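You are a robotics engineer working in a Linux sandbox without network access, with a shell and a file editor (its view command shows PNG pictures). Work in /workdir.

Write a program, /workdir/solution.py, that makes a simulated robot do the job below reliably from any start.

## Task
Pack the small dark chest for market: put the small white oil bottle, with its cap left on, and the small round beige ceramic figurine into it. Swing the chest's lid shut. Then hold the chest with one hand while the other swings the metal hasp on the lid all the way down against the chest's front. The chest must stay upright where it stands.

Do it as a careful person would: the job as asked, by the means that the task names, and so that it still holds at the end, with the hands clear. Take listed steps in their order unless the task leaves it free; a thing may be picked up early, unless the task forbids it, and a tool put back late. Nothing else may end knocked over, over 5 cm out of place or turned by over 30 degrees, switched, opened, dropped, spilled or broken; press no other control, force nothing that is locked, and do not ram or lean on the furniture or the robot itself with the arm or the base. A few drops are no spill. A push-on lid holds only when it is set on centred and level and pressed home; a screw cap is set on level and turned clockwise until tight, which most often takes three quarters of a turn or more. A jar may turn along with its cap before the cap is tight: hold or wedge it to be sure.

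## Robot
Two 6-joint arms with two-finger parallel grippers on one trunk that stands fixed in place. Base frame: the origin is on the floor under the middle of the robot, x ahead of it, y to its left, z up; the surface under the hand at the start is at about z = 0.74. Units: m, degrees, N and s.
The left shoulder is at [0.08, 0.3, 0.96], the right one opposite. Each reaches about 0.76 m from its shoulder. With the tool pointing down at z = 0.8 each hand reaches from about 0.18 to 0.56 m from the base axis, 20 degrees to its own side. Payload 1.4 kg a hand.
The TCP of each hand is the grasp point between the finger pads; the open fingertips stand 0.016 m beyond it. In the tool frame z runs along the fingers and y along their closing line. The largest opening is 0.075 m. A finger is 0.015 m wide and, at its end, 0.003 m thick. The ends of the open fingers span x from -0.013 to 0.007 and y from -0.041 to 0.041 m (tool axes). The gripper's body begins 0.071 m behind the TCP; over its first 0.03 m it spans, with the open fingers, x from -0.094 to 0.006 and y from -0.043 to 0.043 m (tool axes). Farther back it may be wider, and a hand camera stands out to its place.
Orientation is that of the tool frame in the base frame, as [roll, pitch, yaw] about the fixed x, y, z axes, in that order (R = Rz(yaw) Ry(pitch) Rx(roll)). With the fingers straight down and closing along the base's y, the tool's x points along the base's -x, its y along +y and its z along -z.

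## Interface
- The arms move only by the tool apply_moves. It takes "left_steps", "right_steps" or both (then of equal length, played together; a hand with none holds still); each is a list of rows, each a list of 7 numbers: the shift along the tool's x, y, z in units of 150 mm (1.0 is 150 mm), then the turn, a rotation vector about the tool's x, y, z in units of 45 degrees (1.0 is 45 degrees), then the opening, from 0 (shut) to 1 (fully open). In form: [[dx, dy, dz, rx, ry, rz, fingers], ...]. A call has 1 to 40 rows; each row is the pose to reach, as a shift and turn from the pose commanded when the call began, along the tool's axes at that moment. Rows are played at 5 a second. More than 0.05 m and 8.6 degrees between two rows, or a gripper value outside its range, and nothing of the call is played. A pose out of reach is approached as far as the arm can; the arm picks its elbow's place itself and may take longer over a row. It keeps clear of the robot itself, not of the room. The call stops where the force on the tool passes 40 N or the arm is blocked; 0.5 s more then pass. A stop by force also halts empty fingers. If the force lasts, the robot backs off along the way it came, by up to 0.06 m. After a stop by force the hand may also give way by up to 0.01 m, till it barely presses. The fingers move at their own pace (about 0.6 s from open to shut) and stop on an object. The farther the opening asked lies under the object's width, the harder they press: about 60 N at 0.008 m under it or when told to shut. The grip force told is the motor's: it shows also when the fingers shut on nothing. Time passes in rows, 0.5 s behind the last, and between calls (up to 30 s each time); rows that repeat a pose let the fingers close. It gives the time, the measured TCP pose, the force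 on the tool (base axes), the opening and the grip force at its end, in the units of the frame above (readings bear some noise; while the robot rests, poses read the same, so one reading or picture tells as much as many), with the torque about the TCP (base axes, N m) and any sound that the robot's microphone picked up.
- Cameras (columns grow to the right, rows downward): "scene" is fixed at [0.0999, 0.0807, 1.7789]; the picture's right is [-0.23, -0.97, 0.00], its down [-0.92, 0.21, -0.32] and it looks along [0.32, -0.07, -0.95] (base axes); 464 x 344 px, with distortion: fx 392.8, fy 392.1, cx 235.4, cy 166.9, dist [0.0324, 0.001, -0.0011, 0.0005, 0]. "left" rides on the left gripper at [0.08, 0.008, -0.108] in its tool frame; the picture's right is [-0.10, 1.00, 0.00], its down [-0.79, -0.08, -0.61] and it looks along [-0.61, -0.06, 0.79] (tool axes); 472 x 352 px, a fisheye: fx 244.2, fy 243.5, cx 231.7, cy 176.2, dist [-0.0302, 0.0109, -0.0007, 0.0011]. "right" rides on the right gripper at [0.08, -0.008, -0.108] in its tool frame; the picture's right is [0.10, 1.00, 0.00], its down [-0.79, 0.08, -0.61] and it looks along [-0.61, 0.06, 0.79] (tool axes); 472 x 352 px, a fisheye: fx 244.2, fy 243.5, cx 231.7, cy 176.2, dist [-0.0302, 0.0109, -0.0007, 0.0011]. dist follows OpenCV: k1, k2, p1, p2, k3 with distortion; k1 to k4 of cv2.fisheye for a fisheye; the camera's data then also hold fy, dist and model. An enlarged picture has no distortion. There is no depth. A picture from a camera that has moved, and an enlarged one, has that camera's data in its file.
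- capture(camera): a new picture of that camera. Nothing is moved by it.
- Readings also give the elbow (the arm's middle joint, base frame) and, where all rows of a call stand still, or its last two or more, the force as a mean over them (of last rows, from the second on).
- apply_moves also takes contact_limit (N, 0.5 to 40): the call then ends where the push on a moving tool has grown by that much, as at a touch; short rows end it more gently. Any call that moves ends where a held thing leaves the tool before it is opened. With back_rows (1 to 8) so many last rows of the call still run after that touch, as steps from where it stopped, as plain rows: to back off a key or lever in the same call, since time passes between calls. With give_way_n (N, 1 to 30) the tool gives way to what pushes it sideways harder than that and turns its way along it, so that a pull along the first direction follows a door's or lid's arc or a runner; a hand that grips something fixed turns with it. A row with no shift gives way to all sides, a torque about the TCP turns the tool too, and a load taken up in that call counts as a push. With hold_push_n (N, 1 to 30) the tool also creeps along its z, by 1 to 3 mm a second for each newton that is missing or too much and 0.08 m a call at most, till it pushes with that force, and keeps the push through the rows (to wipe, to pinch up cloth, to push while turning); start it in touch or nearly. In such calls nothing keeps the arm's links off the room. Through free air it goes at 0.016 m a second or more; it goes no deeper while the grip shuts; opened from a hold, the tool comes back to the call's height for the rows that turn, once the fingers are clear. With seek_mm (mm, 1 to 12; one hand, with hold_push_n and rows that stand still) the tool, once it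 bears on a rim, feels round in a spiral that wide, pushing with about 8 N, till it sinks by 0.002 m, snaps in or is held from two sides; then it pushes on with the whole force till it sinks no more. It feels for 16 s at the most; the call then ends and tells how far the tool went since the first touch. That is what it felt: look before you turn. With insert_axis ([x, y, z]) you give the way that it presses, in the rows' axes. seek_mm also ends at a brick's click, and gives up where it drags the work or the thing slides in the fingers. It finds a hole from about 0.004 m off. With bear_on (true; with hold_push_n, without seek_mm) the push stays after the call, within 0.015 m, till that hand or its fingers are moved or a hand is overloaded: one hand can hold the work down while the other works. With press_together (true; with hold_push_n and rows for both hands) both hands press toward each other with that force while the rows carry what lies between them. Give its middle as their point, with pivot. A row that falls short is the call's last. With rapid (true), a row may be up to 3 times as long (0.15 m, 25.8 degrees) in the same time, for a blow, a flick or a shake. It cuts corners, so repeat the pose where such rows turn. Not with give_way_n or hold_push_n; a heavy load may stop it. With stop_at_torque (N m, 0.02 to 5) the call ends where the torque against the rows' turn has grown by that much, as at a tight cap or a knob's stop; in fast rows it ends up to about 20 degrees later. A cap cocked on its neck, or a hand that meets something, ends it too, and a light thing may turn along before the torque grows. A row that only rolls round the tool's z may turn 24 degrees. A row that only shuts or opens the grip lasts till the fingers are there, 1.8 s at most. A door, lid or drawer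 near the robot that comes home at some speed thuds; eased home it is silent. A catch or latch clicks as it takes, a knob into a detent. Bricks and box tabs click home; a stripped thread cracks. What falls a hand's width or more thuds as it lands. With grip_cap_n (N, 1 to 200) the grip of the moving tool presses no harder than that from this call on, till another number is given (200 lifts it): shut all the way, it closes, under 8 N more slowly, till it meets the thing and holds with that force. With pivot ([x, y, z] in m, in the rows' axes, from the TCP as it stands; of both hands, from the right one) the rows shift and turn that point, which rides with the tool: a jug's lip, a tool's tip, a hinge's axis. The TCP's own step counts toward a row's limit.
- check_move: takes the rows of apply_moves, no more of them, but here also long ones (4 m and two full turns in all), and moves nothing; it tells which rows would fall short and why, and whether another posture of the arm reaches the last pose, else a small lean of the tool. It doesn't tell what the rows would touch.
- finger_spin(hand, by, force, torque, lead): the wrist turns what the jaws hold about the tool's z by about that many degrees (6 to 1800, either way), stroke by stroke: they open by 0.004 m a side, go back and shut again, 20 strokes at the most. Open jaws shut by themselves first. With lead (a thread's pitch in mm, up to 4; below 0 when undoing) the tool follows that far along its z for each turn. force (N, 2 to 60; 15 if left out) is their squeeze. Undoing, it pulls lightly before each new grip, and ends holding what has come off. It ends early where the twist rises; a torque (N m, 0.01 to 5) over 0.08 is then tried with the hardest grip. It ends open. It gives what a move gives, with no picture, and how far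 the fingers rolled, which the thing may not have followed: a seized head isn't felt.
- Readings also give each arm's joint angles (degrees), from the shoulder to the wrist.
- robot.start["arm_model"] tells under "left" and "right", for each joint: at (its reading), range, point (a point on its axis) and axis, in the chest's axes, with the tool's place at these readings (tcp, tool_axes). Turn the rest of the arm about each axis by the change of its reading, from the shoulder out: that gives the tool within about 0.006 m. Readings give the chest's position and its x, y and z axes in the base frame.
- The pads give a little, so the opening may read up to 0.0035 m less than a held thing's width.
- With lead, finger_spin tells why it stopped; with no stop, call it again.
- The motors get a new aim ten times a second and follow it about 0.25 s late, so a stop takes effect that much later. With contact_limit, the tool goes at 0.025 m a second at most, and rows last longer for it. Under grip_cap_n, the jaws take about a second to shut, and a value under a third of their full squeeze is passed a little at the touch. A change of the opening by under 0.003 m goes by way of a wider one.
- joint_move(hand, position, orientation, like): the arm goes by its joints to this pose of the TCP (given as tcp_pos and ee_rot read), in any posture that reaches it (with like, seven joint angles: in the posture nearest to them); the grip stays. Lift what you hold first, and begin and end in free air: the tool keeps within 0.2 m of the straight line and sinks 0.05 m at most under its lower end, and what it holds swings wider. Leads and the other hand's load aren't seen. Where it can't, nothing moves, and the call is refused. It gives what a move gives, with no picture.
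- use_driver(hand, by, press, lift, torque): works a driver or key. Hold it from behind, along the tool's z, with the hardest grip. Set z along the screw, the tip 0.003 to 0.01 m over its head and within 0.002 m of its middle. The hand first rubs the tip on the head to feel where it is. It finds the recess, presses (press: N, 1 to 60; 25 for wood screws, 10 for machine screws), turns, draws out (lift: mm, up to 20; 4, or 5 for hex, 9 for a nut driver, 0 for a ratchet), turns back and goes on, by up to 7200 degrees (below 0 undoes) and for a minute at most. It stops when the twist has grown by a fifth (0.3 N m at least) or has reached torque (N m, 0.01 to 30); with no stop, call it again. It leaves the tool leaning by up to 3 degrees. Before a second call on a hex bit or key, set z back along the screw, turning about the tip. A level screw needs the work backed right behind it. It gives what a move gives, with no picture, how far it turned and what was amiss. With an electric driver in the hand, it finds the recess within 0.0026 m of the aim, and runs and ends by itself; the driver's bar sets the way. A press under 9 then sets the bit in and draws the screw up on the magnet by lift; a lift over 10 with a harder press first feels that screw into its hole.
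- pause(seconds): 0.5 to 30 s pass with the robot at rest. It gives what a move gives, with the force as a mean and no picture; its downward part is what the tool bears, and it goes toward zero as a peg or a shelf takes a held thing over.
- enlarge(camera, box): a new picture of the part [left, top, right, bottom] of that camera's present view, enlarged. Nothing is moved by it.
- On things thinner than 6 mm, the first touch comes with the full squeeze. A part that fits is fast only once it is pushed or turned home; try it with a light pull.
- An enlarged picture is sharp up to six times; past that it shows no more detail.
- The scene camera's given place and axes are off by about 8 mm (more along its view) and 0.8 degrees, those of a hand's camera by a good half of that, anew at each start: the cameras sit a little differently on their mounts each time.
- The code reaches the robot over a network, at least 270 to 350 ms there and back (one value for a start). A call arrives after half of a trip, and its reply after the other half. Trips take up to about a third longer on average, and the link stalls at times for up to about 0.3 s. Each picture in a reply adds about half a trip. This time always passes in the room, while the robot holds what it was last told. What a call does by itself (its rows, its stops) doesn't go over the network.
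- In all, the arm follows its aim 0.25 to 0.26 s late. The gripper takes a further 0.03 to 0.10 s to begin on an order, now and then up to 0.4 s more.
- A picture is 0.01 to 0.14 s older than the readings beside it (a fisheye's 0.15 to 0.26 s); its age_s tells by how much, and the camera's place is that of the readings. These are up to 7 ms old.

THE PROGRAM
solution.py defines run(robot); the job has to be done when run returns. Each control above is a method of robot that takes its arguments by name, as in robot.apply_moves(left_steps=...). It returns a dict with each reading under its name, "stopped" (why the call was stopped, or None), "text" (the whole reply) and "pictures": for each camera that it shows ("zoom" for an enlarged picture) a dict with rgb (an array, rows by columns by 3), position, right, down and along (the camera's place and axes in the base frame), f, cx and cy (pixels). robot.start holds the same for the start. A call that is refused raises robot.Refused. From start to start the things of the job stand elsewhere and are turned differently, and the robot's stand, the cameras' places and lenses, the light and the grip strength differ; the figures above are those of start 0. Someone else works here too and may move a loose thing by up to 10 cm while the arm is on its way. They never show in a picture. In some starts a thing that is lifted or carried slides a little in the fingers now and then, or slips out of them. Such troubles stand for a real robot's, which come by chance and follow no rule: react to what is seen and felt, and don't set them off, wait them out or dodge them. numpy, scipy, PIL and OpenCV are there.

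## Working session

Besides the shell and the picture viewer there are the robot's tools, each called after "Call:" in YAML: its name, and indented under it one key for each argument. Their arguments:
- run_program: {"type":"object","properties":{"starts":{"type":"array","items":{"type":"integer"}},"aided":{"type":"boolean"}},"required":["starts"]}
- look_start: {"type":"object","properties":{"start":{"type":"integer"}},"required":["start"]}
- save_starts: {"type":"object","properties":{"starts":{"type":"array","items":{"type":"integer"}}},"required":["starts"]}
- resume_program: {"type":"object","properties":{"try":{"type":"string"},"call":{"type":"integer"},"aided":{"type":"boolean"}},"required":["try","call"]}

Start 0 reads:
time: 0.0
left_tcp_pos: [0.3964, 0.3005, 0.8851]
left_ee_rot: [-179.7, -0.1, 179.9]
left_wrist_force: [-0.7, 1.0, 0.0]
left_wrist_torque: [-0.03, -0.02, -0.04]
left_opening: 0.075
left_finger_force: 0.1
left_joint angles: [-0.2, 26.8, 0.0, 93.3, 60.1, 89.7, -0.3]
left_elbow: [0.1989, 0.3016, 1.1951]
right_tcp_pos: [0.3975, -0.3005, 0.884]
right_ee_rot: [179.5, 0.1, -180.0]
right_wrist_force: [0.6, -0.2, 0.3]
right_wrist_torque: [0.01, 0.0, -0.03]
right_opening: 0.0751
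right_finger_force: 0.1
right_joint angles: [-0.3, 26.8, 0.0, 93.3, 59.8, 89.5, -0.2]
right_elbow: [0.2016, -0.3007, 1.1958]
chest position: [-0.0001, 0.0, 0.9602]
chest axes: [[1.0, 0.0, 0.0], [0.0, 1.0, 0.0], [0.0, 0.0, 1.0]]
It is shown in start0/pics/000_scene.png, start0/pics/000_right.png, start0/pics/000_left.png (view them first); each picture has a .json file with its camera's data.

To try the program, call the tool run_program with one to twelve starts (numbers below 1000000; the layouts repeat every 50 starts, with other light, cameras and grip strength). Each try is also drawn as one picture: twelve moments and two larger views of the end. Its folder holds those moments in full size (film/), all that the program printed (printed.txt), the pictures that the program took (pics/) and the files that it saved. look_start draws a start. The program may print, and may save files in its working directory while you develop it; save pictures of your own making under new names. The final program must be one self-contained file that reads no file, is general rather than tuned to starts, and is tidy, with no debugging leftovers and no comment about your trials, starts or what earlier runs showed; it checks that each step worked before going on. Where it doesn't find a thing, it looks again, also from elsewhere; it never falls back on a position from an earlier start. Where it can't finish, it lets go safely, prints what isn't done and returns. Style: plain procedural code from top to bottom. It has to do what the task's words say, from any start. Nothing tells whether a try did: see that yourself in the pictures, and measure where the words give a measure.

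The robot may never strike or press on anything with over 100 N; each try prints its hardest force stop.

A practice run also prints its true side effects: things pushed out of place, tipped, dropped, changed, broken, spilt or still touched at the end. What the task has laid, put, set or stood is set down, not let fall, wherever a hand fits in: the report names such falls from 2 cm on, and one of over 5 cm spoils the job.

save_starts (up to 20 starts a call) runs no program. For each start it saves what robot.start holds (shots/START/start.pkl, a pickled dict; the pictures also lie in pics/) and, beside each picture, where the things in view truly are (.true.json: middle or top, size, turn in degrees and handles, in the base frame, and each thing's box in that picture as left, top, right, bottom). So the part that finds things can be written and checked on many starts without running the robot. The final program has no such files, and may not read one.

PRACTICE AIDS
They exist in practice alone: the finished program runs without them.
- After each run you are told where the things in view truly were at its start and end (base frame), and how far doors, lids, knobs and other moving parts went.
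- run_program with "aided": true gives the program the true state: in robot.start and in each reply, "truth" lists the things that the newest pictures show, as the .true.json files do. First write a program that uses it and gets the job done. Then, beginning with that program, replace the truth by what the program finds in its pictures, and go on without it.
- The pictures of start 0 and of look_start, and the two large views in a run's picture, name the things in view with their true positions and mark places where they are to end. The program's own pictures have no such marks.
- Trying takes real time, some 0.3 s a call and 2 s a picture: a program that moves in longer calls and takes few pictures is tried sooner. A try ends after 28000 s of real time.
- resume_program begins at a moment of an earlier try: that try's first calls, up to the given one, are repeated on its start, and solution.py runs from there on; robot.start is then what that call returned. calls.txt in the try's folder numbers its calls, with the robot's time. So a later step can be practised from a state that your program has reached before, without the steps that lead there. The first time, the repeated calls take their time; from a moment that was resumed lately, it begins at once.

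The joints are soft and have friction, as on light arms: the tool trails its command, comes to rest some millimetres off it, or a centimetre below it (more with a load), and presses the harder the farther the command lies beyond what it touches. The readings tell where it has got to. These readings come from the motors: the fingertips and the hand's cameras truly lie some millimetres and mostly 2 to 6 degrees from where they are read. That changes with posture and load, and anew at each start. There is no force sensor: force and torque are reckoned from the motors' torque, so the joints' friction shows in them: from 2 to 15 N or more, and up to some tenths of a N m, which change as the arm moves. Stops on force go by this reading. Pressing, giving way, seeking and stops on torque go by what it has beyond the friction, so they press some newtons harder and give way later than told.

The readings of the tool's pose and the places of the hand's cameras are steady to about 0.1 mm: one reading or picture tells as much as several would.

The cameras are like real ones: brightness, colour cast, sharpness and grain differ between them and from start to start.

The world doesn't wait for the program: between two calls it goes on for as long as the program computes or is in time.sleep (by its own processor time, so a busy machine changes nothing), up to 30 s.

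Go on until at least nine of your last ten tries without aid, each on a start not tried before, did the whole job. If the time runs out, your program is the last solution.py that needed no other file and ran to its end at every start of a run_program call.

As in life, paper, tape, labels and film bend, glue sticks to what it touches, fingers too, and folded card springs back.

```bash
cd /workdir; ls -laR . | head -50; cat start0/pics/*.json; nproc; free -g; python3 -c "import sys,cv2,scipy,numpy;print(sys.version,cv2.__version__,scipy.__version__,numpy.__version__)"; pip list 2>/dev/null
```

```text
.:
total 16
drwxr-xr-x  4 agent agent 4096 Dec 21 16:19 .
drwxr-xr-x 22 root  root  4096 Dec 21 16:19 ..
drwxr-xr-x  2 agent agent 4096 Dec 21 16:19 pics
drwxr-xr-x  3 agent agent 4096 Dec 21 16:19 start0

./pics:
total 8
drwxr-xr-x 2 agent agent 4096 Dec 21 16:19 .
drwxr-xr-x 4 agent agent 4096 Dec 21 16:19 ..

./start0:
total 12
drwxr-xr-x 3 agent agent 4096 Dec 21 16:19 .
drwxr-xr-x 4 agent agent 4096 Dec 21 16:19 ..
drwxr-xr-x 2 agent agent 4096 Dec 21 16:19 pics

./start0/pics:
total 640
drwxr-xr-x 2 agent agent   4096 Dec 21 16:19 .
drwxr-xr-x 3 agent agent   4096 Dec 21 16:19 ..
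-rw-r--r-- 1 agent agent    276 Jan  1  1970 000_left.json
-rw-r--r-- 1 agent agent 207515 Jan  1  1970 000_left.png
-rw-r--r-- 1 agent agent    274 Jan  1  1970 000_right.json
-rw-r--r-- 1 agent agent 219173 Jan  1  1970 000_right.png
-rw-r--r-- 1 agent agent    276 Jan  1  1970 000_scene.json
-rw-r--r-- 1 agent agent 202780 Jan  1  1970 000_scene.png
{"position": [0.3166, 0.3093, 0.9932], "right": [0.0986, 0.9951, -0.0057], "down": [0.788, -0.0745, 0.6112], "along": [0.6078, -0.0648, -0.7915], "f": 244.2, "cx": 231.7, "cy": 176.2, "fy": 243.5, "dist": [-0.0302, 0.0109, -0.0007, 0.0011], "model": "fisheye", "age_s": 0.203}{"position": [0.3162, -0.309, 0.9913], "right": [-0.0969, 0.9953, 0.008], "down": [0.7859, 0.0716, 0.6142], "along": [0.6106, 0.0658, -0.7891], "f": 244.2, "cx": 231.7, "cy": 176.2, "fy": 243.5, "dist": [-0.0302, 0.0109, -0.0007, 0.0011], "model": "fisheye", "age_s": 0.192}{"position": [0.0999, 0.0807, 1.7789], "right": [-0.2268, -0.9739, 0.0], "down": [-0.9213, 0.2145, -0.3244], "along": [0.3159, -0.0736, -0.9459], "f": 392.8, "cx": 235.4, "cy": 166.9, "fy": 392.1, "dist": [0.0324, 0.001, -0.0011, 0.0005, 0], "model": "radial", "age_s": 0.048}2
               total        used        free      shared  buff/cache   available
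Mem:               3           0           3           0           0           3
Swap:              0           0           0
3.13.15 (main, Aug  5 2026, 12:25:43) [GCC 15.3.0] 4.12.0 1.16.1 2.3.5
```

View /workdir/start0/pics/000_scene.png

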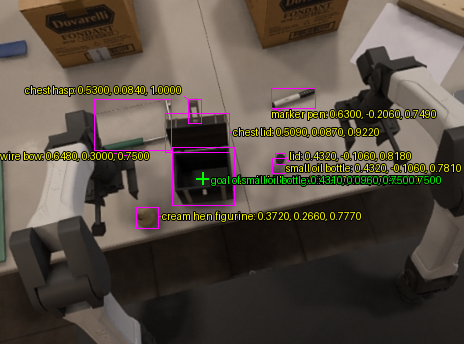

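View /workdir/start0/pics/000_right.png

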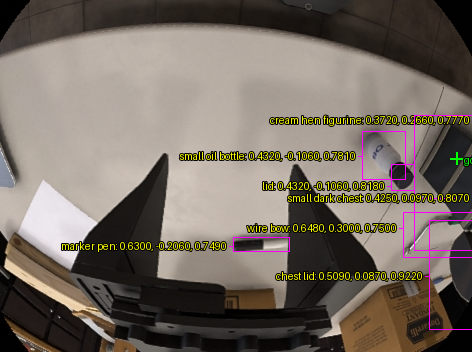

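View /workdir/start0/pics/000_left.png

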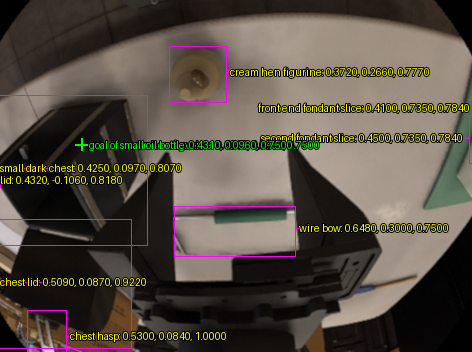

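Call:
save_starts:
  starts: [0,1,2,3,4,5,6,7,8,9,10,11,12,13,14,15,16,17,18,19]

```text
shots/0: start.pkl, pics/000_scene.true.json, pics/000_right.true.json, pics/000_left.true.json
shots/1: start.pkl, pics/000_scene.true.json, pics/000_right.true.json, pics/000_left.true.json
shots/2: start.pkl, pics/000_scene.true.json, pics/000_right.true.json, pics/000_left.true.json
shots/3: start.pkl, pics/000_scene.true.json, pics/000_right.true.json, pics/000_left.true.json
shots/4: start.pkl, pics/000_scene.true.json, pics/000_right.true.json, pics/000_left.true.json
shots/5: start.pkl, pics/000_scene.true.json, pics/000_right.true.json, pics/000_left.true.json
shots/6: start.pkl, pics/000_scene.true.json, pics/000_right.true.json, pics/000_left.true.json
shots/7: start.pkl, pics/000_scene.true.json, pics/000_right.true.json, pics/000_left.true.json
shots/8: start.pkl, pics/000_scene.true.json, pics/000_right.true.json, pics/000_left.true.json
shots/9: start.pkl, pics/000_scene.true.json, pics/000_right.true.json, pics/000_left.true.json
shots/10: start.pkl, pics/000_scene.true.json, pics/000_right.true.json, pics/000_left.true.json
shots/11: start.pkl, pics/000_scene.true.json, pics/000_right.true.json, pics/000_left.true.json
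shots/12: start.pkl, pics/000_scene.true.json, pics/000_right.true.json, pics/000_left.true.json
shots/13: start.pkl, pics/000_scene.true.json, pics/000_right.true.json, pics/000_left.true.json
shots/14: start.pkl, pics/000_scene.true.json, pics/000_right.true.json, pics/000_left.true.json
shots/15: start.pkl, pics/000_scene.true.json, pics/000_right.true.json, pics/000_left.true.json
shots/16: start.pkl, pics/000_scene.true.json, pics/000_right.true.json, pics/000_left.true.json
shots/17: start.pkl, pics/000_scene.true.json, pics/000_right.true.json, pics/000_left.true.json
shots/18: start.pkl, pics/000_scene.true.json, pics/000_right.true.json, pics/000_left.true.json
shots/19: start.pkl, pics/000_scene.true.json, pics/000_right.true.json, pics/000_left.true.json
```

Call:
look_start:
  start: 1

```text
time: 0.0
left_tcp_pos: [0.2612, 0.5951, 0.8869]
left_ee_rot: [179.0, 0.1, -179.9]
left_wrist_force: [0.4, 0.1, 0.2]
left_wrist_torque: [0.01, 0.02, 0.0]
left_opening: 0.075
left_finger_force: 0.1
left_joint angles: [-50.1, 26.4, 0.0, 93.2, 59.5, 90.5, -49.9]
left_elbow: [0.1474, 0.4055, 1.1955]
right_tcp_pos: [0.3982, -0.2981, 0.8844]
right_ee_rot: [179.9, 0.2, -179.5]
right_wrist_force: [-1.0, 0.2, -0.1]
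right_wrist_torque: [-0.01, -0.06, -0.05]
right_opening: 0.0755
right_finger_force: 0.0
right_joint angles: [0.3, 26.8, 0.0, 93.2, 59.7, 89.9, -0.2]
right_elbow: [0.1981, -0.3022, 1.1957]
chest position: [-0.0001, 0.0001, 0.9603]
chest axes: [[1.0, 0.0, 0.0], [0.0, 1.0, 0.0], [0.0, 0.0, 1.0]]
pictures: runs/002_start1/pics/000_scene.png, runs/002_start1/pics/000_right.png, runs/002_start1/pics/000_left.png
```

```bash
cd /workdir; ls shots/0 shots/0/pics; cat shots/0/pics/000_scene.true.json; echo; python3 -c "
import pickle,pprint
d=pickle.load(open('shots/0/start.pkl','rb'))
for k,v in d.items():
    if k=='pictures':
        for c,p in v.items(): print(c,{a:(b.shape if a=='rgb' else b) for a,b in p.items()})
    else: print(k, ':', v)
"
```

```text
shots/0:
pics
start.pkl

shots/0/pics:
000_left.json
000_left.png
000_left.true.json
000_right.json
000_right.png
000_right.true.json
000_scene.json
000_scene.png
000_scene.true.json
{"time_s": 0.0, "things": [{"name": "cream hen figurine", "centre": [0.372, 0.266, 0.777], "size": [0.055, 0.055, 0.075], "yaw": -150.0, "tilt": 0, "foot_top_z": [0.74, 0.815], "box": [136, 207, 158, 228]}, {"name": "small dark chest", "centre": [0.425, 0.097, 0.807], "size": [0.14, 0.112, 0.135], "yaw": -97.0, "tilt": 0, "foot_top_z": [0.74, 0.875], "box": [172, 147, 234, 205]}, {"name": "small oil bottle", "centre": [0.432, -0.106, 0.781], "size": [0.03, 0.03, 0.083], "yaw": -90.0, "tilt": 0, "foot_top_z": [0.74, 0.823], "box": [272, 158, 285, 173]}, {"name": "chest lid", "centre": [0.509, 0.087, 0.922], "moves": "turns", "axis": [0.12, 0.99, 0.0], "pivot": [0.481, 0.09, 0.876], "now": 100.0, "shut_open": [0.0, 100.0], "box": [165, 113, 229, 152]}, {"name": "chest hasp", "centre": [0.53, 0.084, 1.0], "moves": "turns", "axis": [0.12, 0.99, 0.0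], "pivot": [0.508, 0.087, 0.977], "now": 120.0, "shut_open": [0.0, 120.0], "box": [188, 99, 201, 123]}, {"name": "lid", "centre": [0.432, -0.106, 0.818], "size": [0.024, 0.024, 0.016], "yaw": -90.0, "tilt": 0, "foot_top_z": [0.81, 0.826], "box": [275, 153, 285, 164]}, {"name": "wire bow", "centre": [0.648, 0.3, 0.75], "size": [0.3, 0.13, 0.022], "yaw": -90.0, "tilt": 1, "foot_top_z": [0.739, 0.762], "box": [94, 99, 171, 150]}, {"name": "marker pen", "centre": [0.63, -0.206, 0.749], "size": [0.135, 0.02, 0.018], "yaw": -82.0, "tilt": 0, "foot_top_z": [0.74, 0.758], "box": [271, 88, 315, 108]}, {"name": "front end fondant slice", "centre": [0.41, 0.735, 0.784], "size": [0.125, 0.04, 0.065], "yaw": -90.0, "tilt": 0, "foot_top_z": [0.752, 0.817]}, {"name": "second fondant slice", "centre": [0.45, 0.735, 0.784], "size": [0.125, 0.04, 0.065], "yaw": -90.0, "tilt": 0, "foot_top_z": [0.752, 0.817]}]}
stopped : None
text : time: 0.0
left_tcp_pos: [0.3964, 0.3005, 0.8851]
left_ee_rot: [-179.7, -0.1, 179.9]
left_wrist_force: [-0.7, 1.0, 0.0]
left_wrist_torque: [-0.03, -0.02, -0.04]
left_opening: 0.075
left_finger_force: 0.1
left_joint angles: [-0.2, 26.8, 0.0, 93.3, 60.1, 89.7, -0.3]
left_elbow: [0.1989, 0.3016, 1.1951]
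right_tcp_pos: [0.3975, -0.3005, 0.884]
right_ee_rot: [179.5, 0.1, -180.0]
right_wrist_force: [0.6, -0.2, 0.3]
right_wrist_torque: [0.01, 0.0, -0.03]
right_opening: 0.0751
right_finger_force: 0.1
right_joint angles: [-0.3, 26.8, 0.0, 93.3, 59.8, 89.5, -0.2]
right_elbow: [0.2016, -0.3007, 1.1958]
chest position: [-0.0001, 0.0, 0.9602]
chest axes: [[1.0, 0.0, 0.0], [0.0, 1.0, 0.0], [0.0, 0.0, 1.0]]
time : 0.0
left_tcp_pos : [0.3964, 0.3005, 0.8851]
left_ee_rot : [-179.7, -0.1, 179.9]
left_wrist_force : [-0.7, 1.0, 0.0]
left_wrist_torque : [-0.03, -0.02, -0.04]
left_opening : 0.075
left_finger_force : 0.1
left_joint angles : [-0.2, 26.8, 0.0, 93.3, 60.1, 89.7, -0.3]
left_elbow : [0.1989, 0.3016, 1.1951]
right_tcp_pos : [0.3975, -0.3005, 0.884]
right_ee_rot : [179.5, 0.1, -180.0]
right_wrist_force : [0.6, -0.2, 0.3]
right_wrist_torque : [0.01, 0.0, -0.03]
right_opening : 0.0751
right_finger_force : 0.1
right_joint angles : [-0.3, 26.8, 0.0, 93.3, 59.8, 89.5, -0.2]
right_elbow : [0.2016, -0.3007, 1.1958]
chest position : [-0.0001, 0.0, 0.9602]
chest axes : [[1.0, 0.0, 0.0], [0.0, 1.0, 0.0], [0.0, 0.0, 1.0]]
scene {'position': array([0.0999, 0.0807, 1.7789]), 'right': array([-0.2268, -0.9739,  0.    ]), 'down': array([-0.9213,  0.2145, -0.3244]), 'along': array([ 0.3159, -0.0736, -0.9459]), 'f': 392.8, 'cx': 235.4, 'cy': 166.9, 'fy': 392.1, 'dist': array([ 0.0324,  0.001 , -0.0011,  0.0005,  0.    ]), 'model': 'radial', 'age_s': 0.048, 'rgb': (344, 464, 3)}
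right {'position': array([ 0.3162, -0.309 ,  0.9913]), 'right': array([-0.0969,  0.9953,  0.008 ]), 'down': array([0.7859, 0.0716, 0.6142]), 'along': array([ 0.6106,  0.0658, -0.7891]), 'f': 244.2, 'cx': 231.7, 'cy': 176.2, 'fy': 243.5, 'dist': array([-0.0302,  0.0109, -0.0007,  0.0011]), 'model': 'fisheye', 'age_s': 0.192, 'rgb': (352, 472, 3)}
left {'position': array([0.3166, 0.3093, 0.9932]), 'right': array([ 0.0986,  0.9951, -0.0057]), 'down': array([ 0.788 , -0.0745,  0.6112]), 'along': array([ 0.6078, -0.0648, -0.7915]), 'f': 244.2, 'cx': 231.7, 'cy': 176.2, 'fy': 243.5, 'dist': array([-0.0302,  0.0109, -0.0007,  0.0011]), 'model': 'fisheye', 'age_s': 0.203, 'rgb': (352, 472, 3)}
arm_model : {'left': {'at': [-0.22, 26.75, 0.0, 93.26, 60.13, 89.67, -0.29], 'range': [[-148.0, 173.0], [-88.0, 118.0], [0.0, 0.0], [2.0, 175.0], [-88.0, 88.0], [2.0, 178.0], [-118.0, 118.0]], 'point': [[0.06, 0.3, -0.0409], [0.08, 0.3001, 0.0], [0.08, 0.3001, 0.0], [0.1988, 0.3005, 0.2357], [0.441, 0.3014, 0.1651], [0.4803, 0.3016, 0.091], [0.4407, 0.3012, 0.0558]], 'axis': [[0.0, 0.0, -1.0], [-0.0038, 1.0, 0.0], [0.0, 0.0, 0.0], [-0.0038, 1.0, 0.0], [-0.0038, 1.0, 0.0], [1.0, 0.0038, -0.0026], [0.0025, 0.0057, 1.0]], 'slides': [False, False, False, False, False, False, False], 'tcp': [0.3964, 0.3006, -0.075], 'tool_axes': [[-1.0, 0.0013, 0.0025], [0.0013, 1.0, -0.0057], [-0.0025, -0.0057, -1.0]]}, 'right': {'at': [-0.27, 26.82, 0.0, 93.31, 59.8, 89.54, -0.23], 'range': [[-148.0, 173.0], [-88.0, 118.0], [0.0, 0.0], [2.0, 175.0], [-88.0, 88.0], [2.0, 178.0], [-118.0, 118.0]], 'point': [[0.06, -0.3, -0.0409], [0.08, -0.3001, 0.0], [0.08, -0.3001, 0.0], [0.1991, -0.3006, 0.2356], [0.4411, -0.3018, 0.1645], [0.4807, -0.302, 0.0906], [0.4413, -0.3015, 0.0552]], 'axis': [[0.0, 0.0, 1.0], [0.0047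, 1.0, 0.0], [0.0, 0.0, 0.0], [0.0047, 1.0, 0.0], [0.0047, 1.0, 0.0], [-1.0, 0.0047, -0.0012], [0.0013, 0.0081, -1.0]], 'slides': [False, False, False, False, False, False, False], 'tcp': [0.3974, -0.3004, -0.0758], 'tool_axes': [[-1.0, 0.0007, -0.0013], [0.0007, 1.0, 0.0081], [0.0013, 0.0081, -1.0]]}}
```

Call:
save_starts:
  starts: [20,21,22,23,24,25,26,27,28,29,30,31,32,33,34,35,36,37,38,39]

```text
shots/20: start.pkl, pics/000_scene.true.json, pics/000_right.true.json, pics/000_left.true.json
shots/21: start.pkl, pics/000_scene.true.json, pics/000_right.true.json, pics/000_left.true.json
shots/22: start.pkl, pics/000_scene.true.json, pics/000_right.true.json, pics/000_left.true.json
shots/23: start.pkl, pics/000_scene.true.json, pics/000_right.true.json, pics/000_left.true.json
shots/24: start.pkl, pics/000_scene.true.json, pics/000_right.true.json, pics/000_left.true.json
shots/25: start.pkl, pics/000_scene.true.json, pics/000_right.true.json, pics/000_left.true.json
shots/26: start.pkl, pics/000_scene.true.json, pics/000_right.true.json, pics/000_left.true.json
shots/27: start.pkl, pics/000_scene.true.json, pics/000_right.true.json, pics/000_left.true.json
shots/28: start.pkl, pics/000_scene.true.json, pics/000_right.true.json, pics/000_left.true.json
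shots/29: start.pkl, pics/000_scene.true.json, pics/000_right.true.json, pics/000_left.true.json
shots/30: start.pkl, pics/000_scene.true.json, pics/000_right.true.json, pics/000_left.true.json
shots/31: start.pkl, pics/000_scene.true.json, pics/000_right.true.json, pics/000_left.true.json
shots/32: start.pkl, pics/000_scene.true.json, pics/000_right.true.json, pics/000_left.true.json
shots/33: start.pkl, pics/000_scene.true.json, pics/000_right.true.json, pics/000_left.true.json
shots/34: start.pkl, pics/000_scene.true.json, pics/000_right.true.json, pics/000_left.true.json
shots/35: start.pkl, pics/000_scene.true.json, pics/000_right.true.json, pics/000_left.true.json
shots/36: start.pkl, pics/000_scene.true.json, pics/000_right.true.json, pics/000_left.true.json
shots/37: start.pkl, pics/000_scene.true.json, pics/000_right.true.json, pics/000_left.true.json
shots/38: start.pkl, pics/000_scene.true.json, pics/000_right.true.json, pics/000_left.true.json
shots/39: start.pkl, pics/000_scene.true.json, pics/000_right.true.json, pics/000_left.true.json
```

```bash
cd /workdir; cat > tab.py <<'E'
import json,pickle,glob,numpy as np
for s in range(40):
    d=pickle.load(open(f'shots/{s}/start.pkl','rb'))
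    T={}
    for c in ['scene','left','right']:
        for t in json.load(open(f'shots/{s}/pics/000_{c}.true.json'))['things']: T.setdefault(t['name'],t)
    g=lambda n:T.get(n,{})
    c=g('small dark chest');b=g('small oil bottle');f=[t for n,t in T.items() if 'figurine' in n][0]
    print(s,'C',c['centre'],c['size'],c['yaw'],'B',b['centre'],b['size'],'F',f['name'],f['centre'],f['size'],f['yaw'],'lid',g('chest lid').get('now'),g('chest hasp').get('now'),'L',d['left_tcp_pos'],'R',d['right_tcp_pos'],d['pictures']['scene']['position'])
    print('     ',[(n,t['centre'][:2]) for n,t in T.items() if n not in('small dark chest','small oil bottle','chest lid','chest hasp','lid') and 'figurine' not in n])
E
python3 tab.py
python3 -c "
from PIL import Image
for k in range(2):
    im=Image.new('RGB',(464*4,344*5))
    for i in range(20):
        im.paste(Image.open(f'shots/{k*20+i}/pics/000_scene.png'),((i%4)*464,(i//4)*344))
    im.save(f'pics/m{k}.png')
"
```

```text
0 C [0.425, 0.097, 0.807] [0.14, 0.112, 0.135] -97.0 B [0.432, -0.106, 0.781] [0.03, 0.03, 0.083] F cream hen figurine [0.372, 0.266, 0.777] [0.055, 0.055, 0.075] -150.0 lid 100.0 120.0 L [0.3964, 0.3005, 0.8851] R [0.3975, -0.3005, 0.884] [0.0999 0.0807 1.7789]
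      [('wire bow', [0.648, 0.3]), ('marker pen', [0.63, -0.206]), ('front end fondant slice', [0.41, 0.735]), ('second fondant slice', [0.45, 0.735])]
1 C [0.423, 0.13, 0.807] [0.14, 0.112, 0.135] -92.0 B [0.482, -0.052, 0.781] [0.03, 0.03, 0.083] F cream hen figurine [0.496, 0.332, 0.777] [0.055, 0.055, 0.075] -31.0 lid 100.0 120.0 L [0.2612, 0.5951, 0.8869] R [0.3982, -0.2981, 0.8844] [0.1214 0.2498 1.8917]
      [('front end fondant slice', [0.46, 0.735]), ('second fondant slice', [0.5, 0.735]), ('green plastic board', [0.54, 0.735]), ('marker pen', [0.68, -0.152])]
2 C [0.405, -0.05, 0.807] [0.14, 0.112, 0.135] -90.0 B [0.371, -0.22, 0.781] [0.03, 0.03, 0.083] F cream hen figurine [0.466, 0.138, 0.777] [0.055, 0.055, 0.075] 156.0 lid 100.0 120.0 L [0.3995, 0.299, 0.8854] R [0.3974, -0.3026, 0.8843] [ 0.3207 -0.0636  1.7896]
      [('marker pen', [0.569, -0.32]), ('wire bow', [0.648, 0.25]), ('front end fondant slice', [0.41, 0.685]), ('second fondant slice', [0.45, 0.685]), ('third fondant slice', [0.49, 0.685]), ('rear end fondant slice', [0.53, 0.685]), ('green plastic board', [0.49, 0.685])]
3 C [0.415, 0.007, 0.807] [0.14, 0.112, 0.135] -97.0 B [0.362, -0.12, 0.781] [0.03, 0.03, 0.083] F cream hen figurine [0.383, 0.208, 0.777] [0.055, 0.055, 0.075] 141.0 lid 100.0 120.0 L [0.399, 0.3012, 0.8841] R [0.3993, -0.2977, 0.8746] [0.0423 0.1265 1.735 ]
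      [('marker pen', [0.56, -0.22]), ('wire bow', [0.648, 0.35]), ('kitchen scale', [0.44, -0.685]), ('top wax paper sheet', [0.714, -0.543]), ('middle wax paper sheet', [0.713, -0.545]), ('bottom wax paper sheet', [0.712, -0.547])]
4 C [0.427, -0.032, 0.807] [0.14, 0.112, 0.135] -96.0 B [0.382, -0.203, 0.781] [0.03, 0.03, 0.083] F cream hen figurine [0.338, 0.207, 0.777] [0.055, 0.055, 0.075] 35.0 lid 100.0 120.0 L [0.3974, 0.2986, 0.8852] R [0.3971, -0.2972, 0.8843] [0.1663 0.0518 1.7749]
      [('wire bow', [0.598, 0.3]), ('marker pen', [0.58, -0.303]), ('top wax paper sheet', [0.664, -0.593]), ('middle wax paper sheet', [0.663, -0.595]), ('bottom wax paper sheet', [0.662, -0.597]), ('second fondant slice', [0.4, 0.735]), ('front end fondant slice', [0.36, 0.735])]
5 C [0.489, -0.015, 0.807] [0.14, 0.112, 0.135] -97.0 B [0.453, -0.17, 0.781] [0.03, 0.03, 0.083] F cream hen figurine [0.52, 0.105, 0.777] [0.055, 0.055, 0.075] 90.0 lid 100.0 120.0 L [0.3927, 0.2972, 0.8918] R [0.397, -0.3006, 0.8842] [0.2093 0.1513 1.7402]
      [('wire bow', [0.598, 0.3]), ('marker pen', [0.651, -0.27]), ('top wax paper sheet', [0.664, -0.593]), ('middle wax paper sheet', [0.663, -0.595]), ('bottom wax paper sheet', [0.662, -0.597])]
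6 C [0.431, 0.038, 0.807] [0.14, 0.112, 0.135] -132.0 B [0.384, -0.086, 0.781] [0.03, 0.03, 0.083] F cream hen figurine [0.628, 0.117, 0.777] [0.055, 0.055, 0.075] -89.0 lid 100.0 120.0 L [0.398, 0.3031, 0.8862] R [0.3976, -0.2996, 0.8848] [0.308  0.0892 1.7793]
      [('marker pen', [0.453, -0.296]), ('opened carton front flap', [0.569, -0.545]), ('opened carton left flap', [0.636, -0.521]), ('opened fondant carton', [0.643, -0.612]), ('top wax paper sheet', [0.227, -0.641]), ('opened carton right flap', [0.6, -0.66])]
7 C [0.442, -0.05, 0.807] [0.14, 0.112, 0.135] -90.0 B [0.408, -0.22, 0.781] [0.03, 0.03, 0.083] F cream hen figurine [0.448, 0.166, 0.777] [0.055, 0.055, 0.075] -45.0 lid 100.0 120.0 L [0.3935, 0.2994, 0.8899] R [0.3997, -0.3011, 0.8843] [ 0.1004 -0.0464  1.7399]
      [('marker pen', [0.606, -0.32]), ('wire bow', [0.698, 0.25]), ('front end fondant slice', [0.46, 0.685]), ('second fondant slice', [0.5, 0.685]), ('third fondant slice', [0.54, 0.685]), ('green plastic board', [0.54, 0.685]), ('rear end fondant slice', [0.58, 0.685])]
8 C [0.404, 0.137, 0.807] [0.14, 0.112, 0.135] -97.0 B [0.382, -0.019, 0.781] [0.03, 0.03, 0.083] F cream hen figurine [0.372, 0.395, 0.777] [0.055, 0.055, 0.075] -140.0 lid 100.0 120.0 L [0.3981, 0.3031, 0.8857] R [0.398, -0.3032, 0.8842] [ 0.3254 -0.0234  1.8689]
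      [('wire bow', [0.598, 0.35]), ('marker pen', [0.58, -0.119]), ('top wax paper sheet', [0.664, -0.543]), ('middle wax paper sheet', [0.663, -0.545]), ('bottom wax paper sheet', [0.662, -0.547]), ('kitchen scale', [0.39, -0.685])]
9 C [0.473, 0.006, 0.807] [0.14, 0.112, 0.135] -101.0 B [0.463, -0.12, 0.781] [0.03, 0.03, 0.083] F cream hen figurine [0.456, 0.239, 0.777] [0.055, 0.055, 0.075] -89.0 lid 100.0 120.0 L [0.3971, 0.2995, 0.8855] R [0.3977, -0.3021, 0.8844] [ 0.0962 -0.0593  1.7317]
      [('wire bow', [0.598, 0.35]), ('marker pen', [0.661, -0.22]), ('top wax paper sheet', [0.664, -0.543]), ('middle wax paper sheet', [0.663, -0.545]), ('bottom wax paper sheet', [0.662, -0.547]), ('kitchen scale', [0.39, -0.685])]
10 C [0.505, 0.045, 0.807] [0.14, 0.112, 0.135] -78.0 B [0.482, -0.083, 0.781] [0.03, 0.03, 0.083] F cream hen figurine [0.394, 0.194, 0.777] [0.055, 0.055, 0.075] -7.0 lid 100.0 120.0 L [0.3997, 0.2987, 0.8858] R [0.3965, -0.2991, 0.8846] [ 0.1649 -0.1822  1.7404]
      [('wire bow', [0.698, 0.25]), ('marker pen', [0.68, -0.183]), ('front end fondant slice', [0.46, 0.685]), ('second fondant slice', [0.5, 0.685]), ('third fondant slice', [0.54, 0.685]), ('green plastic board', [0.54, 0.685]), ('rear end fondant slice', [0.58, 0.685])]
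11 C [0.432, 0.05, 0.807] [0.14, 0.112, 0.135] -90.0 B [0.398, -0.12, 0.781] [0.03, 0.03, 0.083] F cream hen figurine [0.489, 0.253, 0.777] [0.055, 0.055, 0.075] -82.0 lid 100.0 120.0 L [0.3971, 0.2974, 0.8841] R [0.3981, -0.2975, 0.8747] [0.1649 0.0494 1.7979]
      [('marker pen', [0.596, -0.22]), ('wire bow', [0.648, 0.35]), ('kitchen scale', [0.44, -0.685]), ('top wax paper sheet', [0.714, -0.543]), ('middle wax paper sheet', [0.713, -0.545]), ('bottom wax paper sheet', [0.712, -0.547])]
12 C [0.516, -0.09, 0.807] [0.14, 0.112, 0.135] -90.0 B [0.482, -0.26, 0.781] [0.03, 0.03, 0.083] F cream hen figurine [0.499, 0.188, 0.777] [0.055, 0.055, 0.075] 166.0 lid 100.0 120.0 L [0.3983, 0.3025, 0.8863] R [0.3975, -0.3023, 0.8845] [ 0.2433 -0.1242  1.7647]
      [('wire bow', [0.698, 0.25]), ('marker pen', [0.68, -0.36]), ('front end fondant slice', [0.46, 0.685]), ('second fondant slice', [0.5, 0.685]), ('third fondant slice', [0.54, 0.685]), ('green plastic board', [0.54, 0.685]), ('rear end fondant slice', [0.58, 0.685])]
13 C [0.549, 0.05, 0.807] [0.14, 0.112, 0.135] -90.0 B [0.515, -0.12, 0.781] [0.03, 0.03, 0.083] F cream hen figurine [0.373, 0.256, 0.777] [0.055, 0.055, 0.075] -15.0 lid 100.0 120.0 L [0.3971, 0.2998, 0.8863] R [0.3979, -0.2975, 0.8844] [-0.0158 -0.0769  2.0866]
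      [('wire bow', [0.648, 0.35]), ('marker pen', [0.713, -0.22]), ('kitchen scale', [0.44, -0.685]), ('top wax paper sheet', [0.714, -0.543]), ('middle wax paper sheet', [0.713, -0.545]), ('bottom wax paper sheet', [0.712, -0.547])]
14 C [0.415, -0.082, 0.807] [0.14, 0.112, 0.135] -84.0 B [0.382, -0.21, 0.781] [0.03, 0.03, 0.083] F cream hen figurine [0.365, 0.102, 0.777] [0.055, 0.055, 0.075] -57.0 lid 100.0 120.0 L [0.3995, 0.2991, 0.885] R [0.3941, -0.299, 0.8841] [ 0.1375 -0.0368  1.7662]
      [('wire bow', [0.598, 0.3]), ('marker pen', [0.58, -0.31]), ('top wax paper sheet', [0.664, -0.593]), ('middle wax paper sheet', [0.663, -0.595]), ('bottom wax paper sheet', [0.662, -0.597]), ('second fondant slice', [0.4, 0.735]), ('front end fondant slice', [0.36, 0.735]), ('third fondant slice', [0.44, 0.735])]
15 C [0.416, 0.159, 0.807] [0.14, 0.112, 0.135] -90.0 B [0.382, -0.011, 0.781] [0.03, 0.03, 0.083] F cream hen figurine [0.377, 0.411, 0.777] [0.055, 0.055, 0.075] -121.0 lid 100.0 120.0 L [0.398, 0.2986, 0.8881] R [0.3994, -0.2975, 0.886] [ 0.1809 -0.0396  1.856 ]
      [('wire bow', [0.598, 0.3]), ('marker pen', [0.58, -0.111]), ('top wax paper sheet', [0.664, -0.593]), ('middle wax paper sheet', [0.663, -0.595]), ('bottom wax paper sheet', [0.662, -0.597]), ('second fondant slice', [0.4, 0.735]), ('opened carton front flap', [0.838, -0.283])]
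16 C [0.478, -0.035, 0.807] [0.14, 0.112, 0.135] -79.0 B [0.448, -0.17, 0.781] [0.03, 0.03, 0.083] F cream hen figurine [0.355, 0.087, 0.777] [0.055, 0.055, 0.075] -111.0 lid 100.0 120.0 L [0.3978, 0.3005, 0.8851] R [0.3973, -0.2996, 0.8845] [ 0.2057 -0.1019  1.7712]
      [('wire bow', [0.598, 0.3]), ('marker pen', [0.646, -0.27]), ('top wax paper sheet', [0.664, -0.593]), ('middle wax paper sheet', [0.663, -0.595]), ('bottom wax paper sheet', [0.662, -0.597]), ('second fondant slice', [0.4, 0.735]), ('front end fondant slice', [0.36, 0.735]), ('third fondant slice', [0.44, 0.735])]
17 C [0.51, 0.026, 0.807] [0.14, 0.112, 0.135] -98.0 B [0.529, -0.12, 0.781] [0.03, 0.03, 0.083] F cream hen figurine [0.513, 0.224, 0.777] [0.055, 0.055, 0.075] 96.0 lid 100.0 120.0 L [0.398, 0.3028, 0.8855] R [0.3971, -0.3028, 0.8844] [ 0.1593 -0.0257  1.7335]
      [('wire bow', [0.648, 0.35]), ('marker pen', [0.727, -0.22]), ('kitchen scale', [0.44, -0.685]), ('top wax paper sheet', [0.714, -0.543]), ('middle wax paper sheet', [0.713, -0.545]), ('bottom wax paper sheet', [0.712, -0.547])]
18 C [0.536, 0.025, 0.807] [0.14, 0.112, 0.135] -97.0 B [0.523, -0.17, 0.781] [0.03, 0.03, 0.083] F cream hen figurine [0.422, 0.236, 0.777] [0.055, 0.055, 0.075] 99.0 lid 100.0 120.0 L [0.4005, 0.2994, 0.8932] R [0.3982, -0.2985, 0.8843] [0.2398 0.1101 1.7621]
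      [('wire bow', [0.698, 0.3]), ('marker pen', [0.721, -0.27])]
19 C [0.443, -0.069, 0.807] [0.14, 0.112, 0.135] -86.0 B [0.432, -0.22, 0.781] [0.03, 0.03, 0.083] F cream hen figurine [0.352, 0.066, 0.777] [0.055, 0.055, 0.075] -56.0 lid 100.0 120.0 L [0.397, 0.3011, 0.8862] R [0.3976, -0.2994, 0.8846] [0.0592 0.0349 1.7396]
      [('wire bow', [0.648, 0.3]), ('marker pen', [0.63, -0.32]), ('front end fondant slice', [0.41, 0.735]), ('second fondant slice', [0.45, 0.735])]
20 C [0.519, 0.158, 0.807] [0.14, 0.112, 0.135] -90.0 B [0.482, -0.054, 0.781] [0.03, 0.03, 0.083] F cream hen figurine [0.411, 0.357, 0.777] [0.055, 0.055, 0.075] -27.0 lid 100.0 120.0 L [0.3974, 0.3014, 0.8852] R [0.4001, -0.3005, 0.8863] [0.3111 0.0174 1.8501]
      [('wire bow', [0.698, 0.35]), ('marker pen', [0.68, -0.154]), ('kitchen scale', [0.49, -0.685])]
21 C [0.435, -0.003, 0.807] [0.14, 0.112, 0.135] -96.0 B [0.395, -0.22, 0.781] [0.03, 0.03, 0.083] F cream hen figurine [0.397, 0.186, 0.777] [0.055, 0.055, 0.075] 73.0 lid 100.0 120.0 L [0.3968, 0.2975, 0.885] R [0.3976, -0.3009, 0.8844] [ 0.1893 -0.0065  1.7693]
      [('marker pen', [0.593, -0.32]), ('wire bow', [0.648, 0.25]), ('front end fondant slice', [0.41, 0.685]), ('second fondant slice', [0.45, 0.685]), ('third fondant slice', [0.49, 0.685]), ('rear end fondant slice', [0.53, 0.685]), ('green plastic board', [0.49, 0.685])]
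22 C [0.466, -0.083, 0.807] [0.14, 0.112, 0.135] -90.0 B [0.432, -0.253, 0.781] [0.03, 0.03, 0.083] F cream hen figurine [0.362, 0.038, 0.777] [0.055, 0.055, 0.075] -52.0 lid 100.0 120.0 L [0.397, 0.3026, 0.8859] R [0.3994, -0.2997, 0.8847] [ 0.0929 -0.1301  1.7498]
      [('wire bow', [0.648, 0.25]), ('marker pen', [0.63, -0.353]), ('front end fondant slice', [0.41, 0.685]), ('second fondant slice', [0.45, 0.685]), ('third fondant slice', [0.49, 0.685]), ('rear end fondant slice', [0.53, 0.685]), ('green plastic board', [0.49, 0.685])]
23 C [0.442, -0.05, 0.807] [0.14, 0.112, 0.135] -90.0 B [0.408, -0.22, 0.781] [0.03, 0.03, 0.083] F cream hen figurine [0.499, 0.173, 0.777] [0.055, 0.055, 0.075] -18.0 lid 100.0 120.0 L [0.3967, 0.302, 0.8921] R [0.3945, -0.3009, 0.8847] [ 0.1639 -0.0778  1.7582]
      [('marker pen', [0.606, -0.32]), ('wire bow', [0.698, 0.25]), ('front end fondant slice', [0.46, 0.685]), ('second fondant slice', [0.5, 0.685]), ('third fondant slice', [0.54, 0.685]), ('green plastic board', [0.54, 0.685]), ('rear end fondant slice', [0.58, 0.685])]
24 C [0.491, -0.028, 0.807] [0.14, 0.112, 0.135] -87.0 B [0.506, -0.17, 0.781] [0.03, 0.03, 0.083] F cream hen figurine [0.477, 0.248, 0.777] [0.055, 0.055, 0.075] 50.0 lid 100.0 120.0 L [0.3977, 0.2976, 0.8853] R [0.3976, -0.2992, 0.8841] [0.135  0.0422 1.7539]
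      [('wire bow', [0.648, 0.3]), ('marker pen', [0.704, -0.27]), ('front end fondant slice', [0.41, 0.735])]
25 C [0.468, 0.204, 0.807] [0.14, 0.112, 0.135] -94.0 B [0.432, 0.025, 0.781] [0.03, 0.03, 0.083] F cream hen figurine [0.482, 0.36, 0.777] [0.055, 0.055, 0.075] -51.0 lid 100.0 120.0 L [0.3979, 0.2996, 0.8852] R [0.3976, -0.3019, 0.8844] [ 0.5668 -0.193   1.8058]
      [('wire bow', [0.648, 0.35]), ('marker pen', [0.63, -0.075]), ('kitchen scale', [0.44, -0.685]), ('top wax paper sheet', [0.714, -0.543]), ('middle wax paper sheet', [0.713, -0.545]), ('bottom wax paper sheet', [0.712, -0.547])]
26 C [0.404, 0.102, 0.807] [0.14, 0.112, 0.135] -90.0 B [0.432, -0.121, 0.781] [0.03, 0.03, 0.083] F cream hen figurine [0.477, 0.333, 0.777] [0.055, 0.055, 0.075] -2.0 lid 100.0 120.0 L [0.3978, 0.3002, 0.8855] R [0.3968, -0.2976, 0.8842] [ 0.067  -0.1745  1.7825]
      [('wire bow', [0.648, 0.25]), ('marker pen', [0.63, -0.221]), ('front end fondant slice', [0.41, 0.685]), ('second fondant slice', [0.45, 0.685]), ('third fondant slice', [0.49, 0.685]), ('rear end fondant slice', [0.53, 0.685]), ('green plastic board', [0.49, 0.685])]
27 C [0.431, 0.023, 0.807] [0.14, 0.112, 0.135] -86.0 B [0.432, -0.181, 0.781] [0.03, 0.03, 0.083] F cream hen figurine [0.426, 0.216, 0.777] [0.055, 0.055, 0.075] 95.0 lid 100.0 120.0 L [0.3983, 0.3031, 0.8851] R [0.3976, -0.2979, 0.8747] [ 0.154  -0.0517  1.7587]
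      [('wire bow', [0.648, 0.25]), ('marker pen', [0.63, -0.281]), ('front end fondant slice', [0.41, 0.685]), ('second fondant slice', [0.45, 0.685]), ('third fondant slice', [0.49, 0.685]), ('rear end fondant slice', [0.53, 0.685]), ('green plastic board', [0.49, 0.685])]
28 C [0.416, 0.035, 0.807] [0.14, 0.112, 0.135] -90.0 B [0.382, -0.135, 0.781] [0.03, 0.03, 0.083] F cream hen figurine [0.334, 0.26, 0.777] [0.055, 0.055, 0.075] -52.0 lid 100.0 120.0 L [0.3974, 0.2969, 0.8847] R [0.3971, -0.3002, 0.8831] [0.1257 0.04   1.793 ]
      [('wire bow', [0.598, 0.3]), ('marker pen', [0.58, -0.235]), ('top wax paper sheet', [0.664, -0.593]), ('middle wax paper sheet', [0.663, -0.595]), ('bottom wax paper sheet', [0.662, -0.597]), ('second fondant slice', [0.4, 0.735])]
29 C [0.466, 0.184, 0.807] [0.14, 0.112, 0.135] -90.0 B [0.432, 0.014, 0.781] [0.03, 0.03, 0.083] F cream hen figurine [0.498, 0.439, 0.777] [0.055, 0.055, 0.075] 153.0 lid 100.0 120.0 L [0.2311, 0.6105, 0.8826] R [0.3971, -0.3026, 0.8844] [0.0905 0.1325 1.9039]
      [('front end fondant slice', [0.41, 0.785]), ('second fondant slice', [0.45, 0.785]), ('green plastic board', [0.49, 0.785]), ('marker pen', [0.63, -0.086]), ('kitchen scale', [0.44, -0.685]), ('top wax paper sheet', [0.714, -0.543]), ('middle wax paper sheet', [0.713, -0.545]), ('bottom wax paper sheet', [0.712, -0.547])]
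30 C [0.517, -0.043, 0.807] [0.14, 0.112, 0.135] -84.0 B [0.482, -0.262, 0.781] [0.03, 0.03, 0.083] F cream hen figurine [0.397, 0.098, 0.777] [0.055, 0.055, 0.075] -68.0 lid 100.0 120.0 L [0.3974, 0.2971, 0.885] R [0.3965, -0.3014, 0.8841] [ 0.1576 -0.019   1.7757]
      [('wire bow', [0.698, 0.25]), ('marker pen', [0.68, -0.362]), ('front end fondant slice', [0.46, 0.685]), ('second fondant slice', [0.5, 0.685]), ('third fondant slice', [0.54, 0.685]), ('green plastic board', [0.54, 0.685]), ('rear end fondant slice', [0.58, 0.685])]
31 C [0.572, 0.05, 0.807] [0.14, 0.112, 0.135] -90.0 B [0.538, -0.12, 0.781] [0.03, 0.03, 0.083] F cream hen figurine [0.439, 0.163, 0.777] [0.055, 0.055, 0.075] -111.0 lid 100.0 120.0 L [0.3963, 0.2994, 0.8853] R [0.394, -0.3002, 0.8852] [ 0.1669 -0.0158  1.751 ]
      [('wire bow', [0.698, 0.35]), ('marker pen', [0.736, -0.22]), ('kitchen scale', [0.49, -0.685])]
32 C [0.53, 0.056, 0.807] [0.14, 0.112, 0.135] -83.0 B [0.482, -0.093, 0.781] [0.03, 0.03, 0.083] F cream hen figurine [0.488, 0.272, 0.777] [0.055, 0.055, 0.075] -19.0 lid 100.0 120.0 L [0.3966, 0.299, 0.8856] R [0.3977, -0.3006, 0.8849] [ 0.1632 -0.1135  1.7566]
      [('wire bow', [0.698, 0.3]), ('marker pen', [0.68, -0.193])]
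33 C [0.607, 0.05, 0.807] [0.14, 0.112, 0.135] -90.0 B [0.573, -0.12, 0.781] [0.03, 0.03, 0.083] F cream hen figurine [0.523, 0.273, 0.777] [0.055, 0.055, 0.075] -142.0 lid 100.0 120.0 L [0.3965, 0.2998, 0.8852] R [0.3972, -0.303, 0.8845] [ 0.2523 -0.0176  1.784 ]
      [('wire bow', [0.698, 0.35]), ('marker pen', [0.771, -0.22]), ('kitchen scale', [0.49, -0.685])]
34 C [0.466, 0.064, 0.807] [0.14, 0.112, 0.135] -90.0 B [0.432, -0.106, 0.781] [0.03, 0.03, 0.083] F cream hen figurine [0.499, 0.281, 0.777] [0.055, 0.055, 0.075] -153.0 lid 100.0 120.0 L [0.3937, 0.2999, 0.8926] R [0.3985, -0.301, 0.8842] [ 0.4987 -0.1457  1.8082]
      [('wire bow', [0.648, 0.3]), ('marker pen', [0.63, -0.206]), ('front end fondant slice', [0.41, 0.735])]
35 C [0.578, 0.0, 0.807] [0.14, 0.112, 0.135] -90.0 B [0.544, -0.17, 0.781] [0.03, 0.03, 0.083] F cream hen figurine [0.499, 0.175, 0.777] [0.055, 0.055, 0.075] 107.0 lid 100.0 120.0 L [0.3981, 0.2994, 0.8847] R [0.3937, -0.2995, 0.885] [ 0.3233 -0.047   1.7728]
      [('wire bow', [0.698, 0.3]), ('marker pen', [0.742, -0.27])]
36 C [0.38, 0.133, 0.807] [0.14, 0.112, 0.135] -80.0 B [0.382, -0.073, 0.781] [0.03, 0.03, 0.083] F cream hen figurine [0.469, 0.29, 0.777] [0.055, 0.055, 0.075] -166.0 lid 100.0 120.0 L [0.3974, 0.2974, 0.8847] R [0.3988, -0.3022, 0.8844] [ 0.3249 -0.0519  1.8393]
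      [('wire bow', [0.598, 0.3]), ('marker pen', [0.58, -0.173]), ('top wax paper sheet', [0.664, -0.593]), ('middle wax paper sheet', [0.663, -0.595]), ('bottom wax paper sheet', [0.662, -0.597]), ('second fondant slice', [0.4, 0.735])]
37 C [0.572, 0.0, 0.807] [0.14, 0.112, 0.135] -90.0 B [0.538, -0.17, 0.781] [0.03, 0.03, 0.083] F cream hen figurine [0.513, 0.267, 0.777] [0.055, 0.055, 0.075] -7.0 lid 100.0 120.0 L [0.3974, 0.3023, 0.8857] R [0.3973, -0.3007, 0.8844] [0.1661 0.0257 1.7511]
      [('wire bow', [0.648, 0.3]), ('marker pen', [0.736, -0.27]), ('front end fondant slice', [0.41, 0.735]), ('second fondant slice', [0.45, 0.735])]
38 C [0.468, 0.093, 0.807] [0.14, 0.112, 0.135] -88.0 B [0.482, -0.084, 0.781] [0.03, 0.03, 0.083] F cream hen figurine [0.442, 0.261, 0.777] [0.055, 0.055, 0.075] 85.0 lid 100.0 120.0 L [0.3982, 0.3015, 0.8853] R [0.3964, -0.303, 0.8846] [0.1191 0.0477 1.7613]
      [('wire bow', [0.698, 0.35]), ('marker pen', [0.68, -0.184]), ('kitchen scale', [0.49, -0.685])]
39 C [0.528, 0.05, 0.807] [0.14, 0.112, 0.135] -90.0 B [0.494, -0.12, 0.781] [0.03, 0.03, 0.083] F cream hen figurine [0.448, 0.245, 0.777] [0.055, 0.055, 0.075] 124.0 lid 100.0 120.0 L [0.3936, 0.2995, 0.8896] R [0.3981, -0.2999, 0.8856] [0.1078 0.0668 1.7348]
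      [('wire bow', [0.648, 0.35]), ('marker pen', [0.692, -0.22]), ('kitchen scale', [0.44, -0.685]), ('top wax paper sheet', [0.714, -0.543]), ('middle wax paper sheet', [0.713, -0.545]), ('bottom wax paper sheet', [0.712, -0.547])]
```

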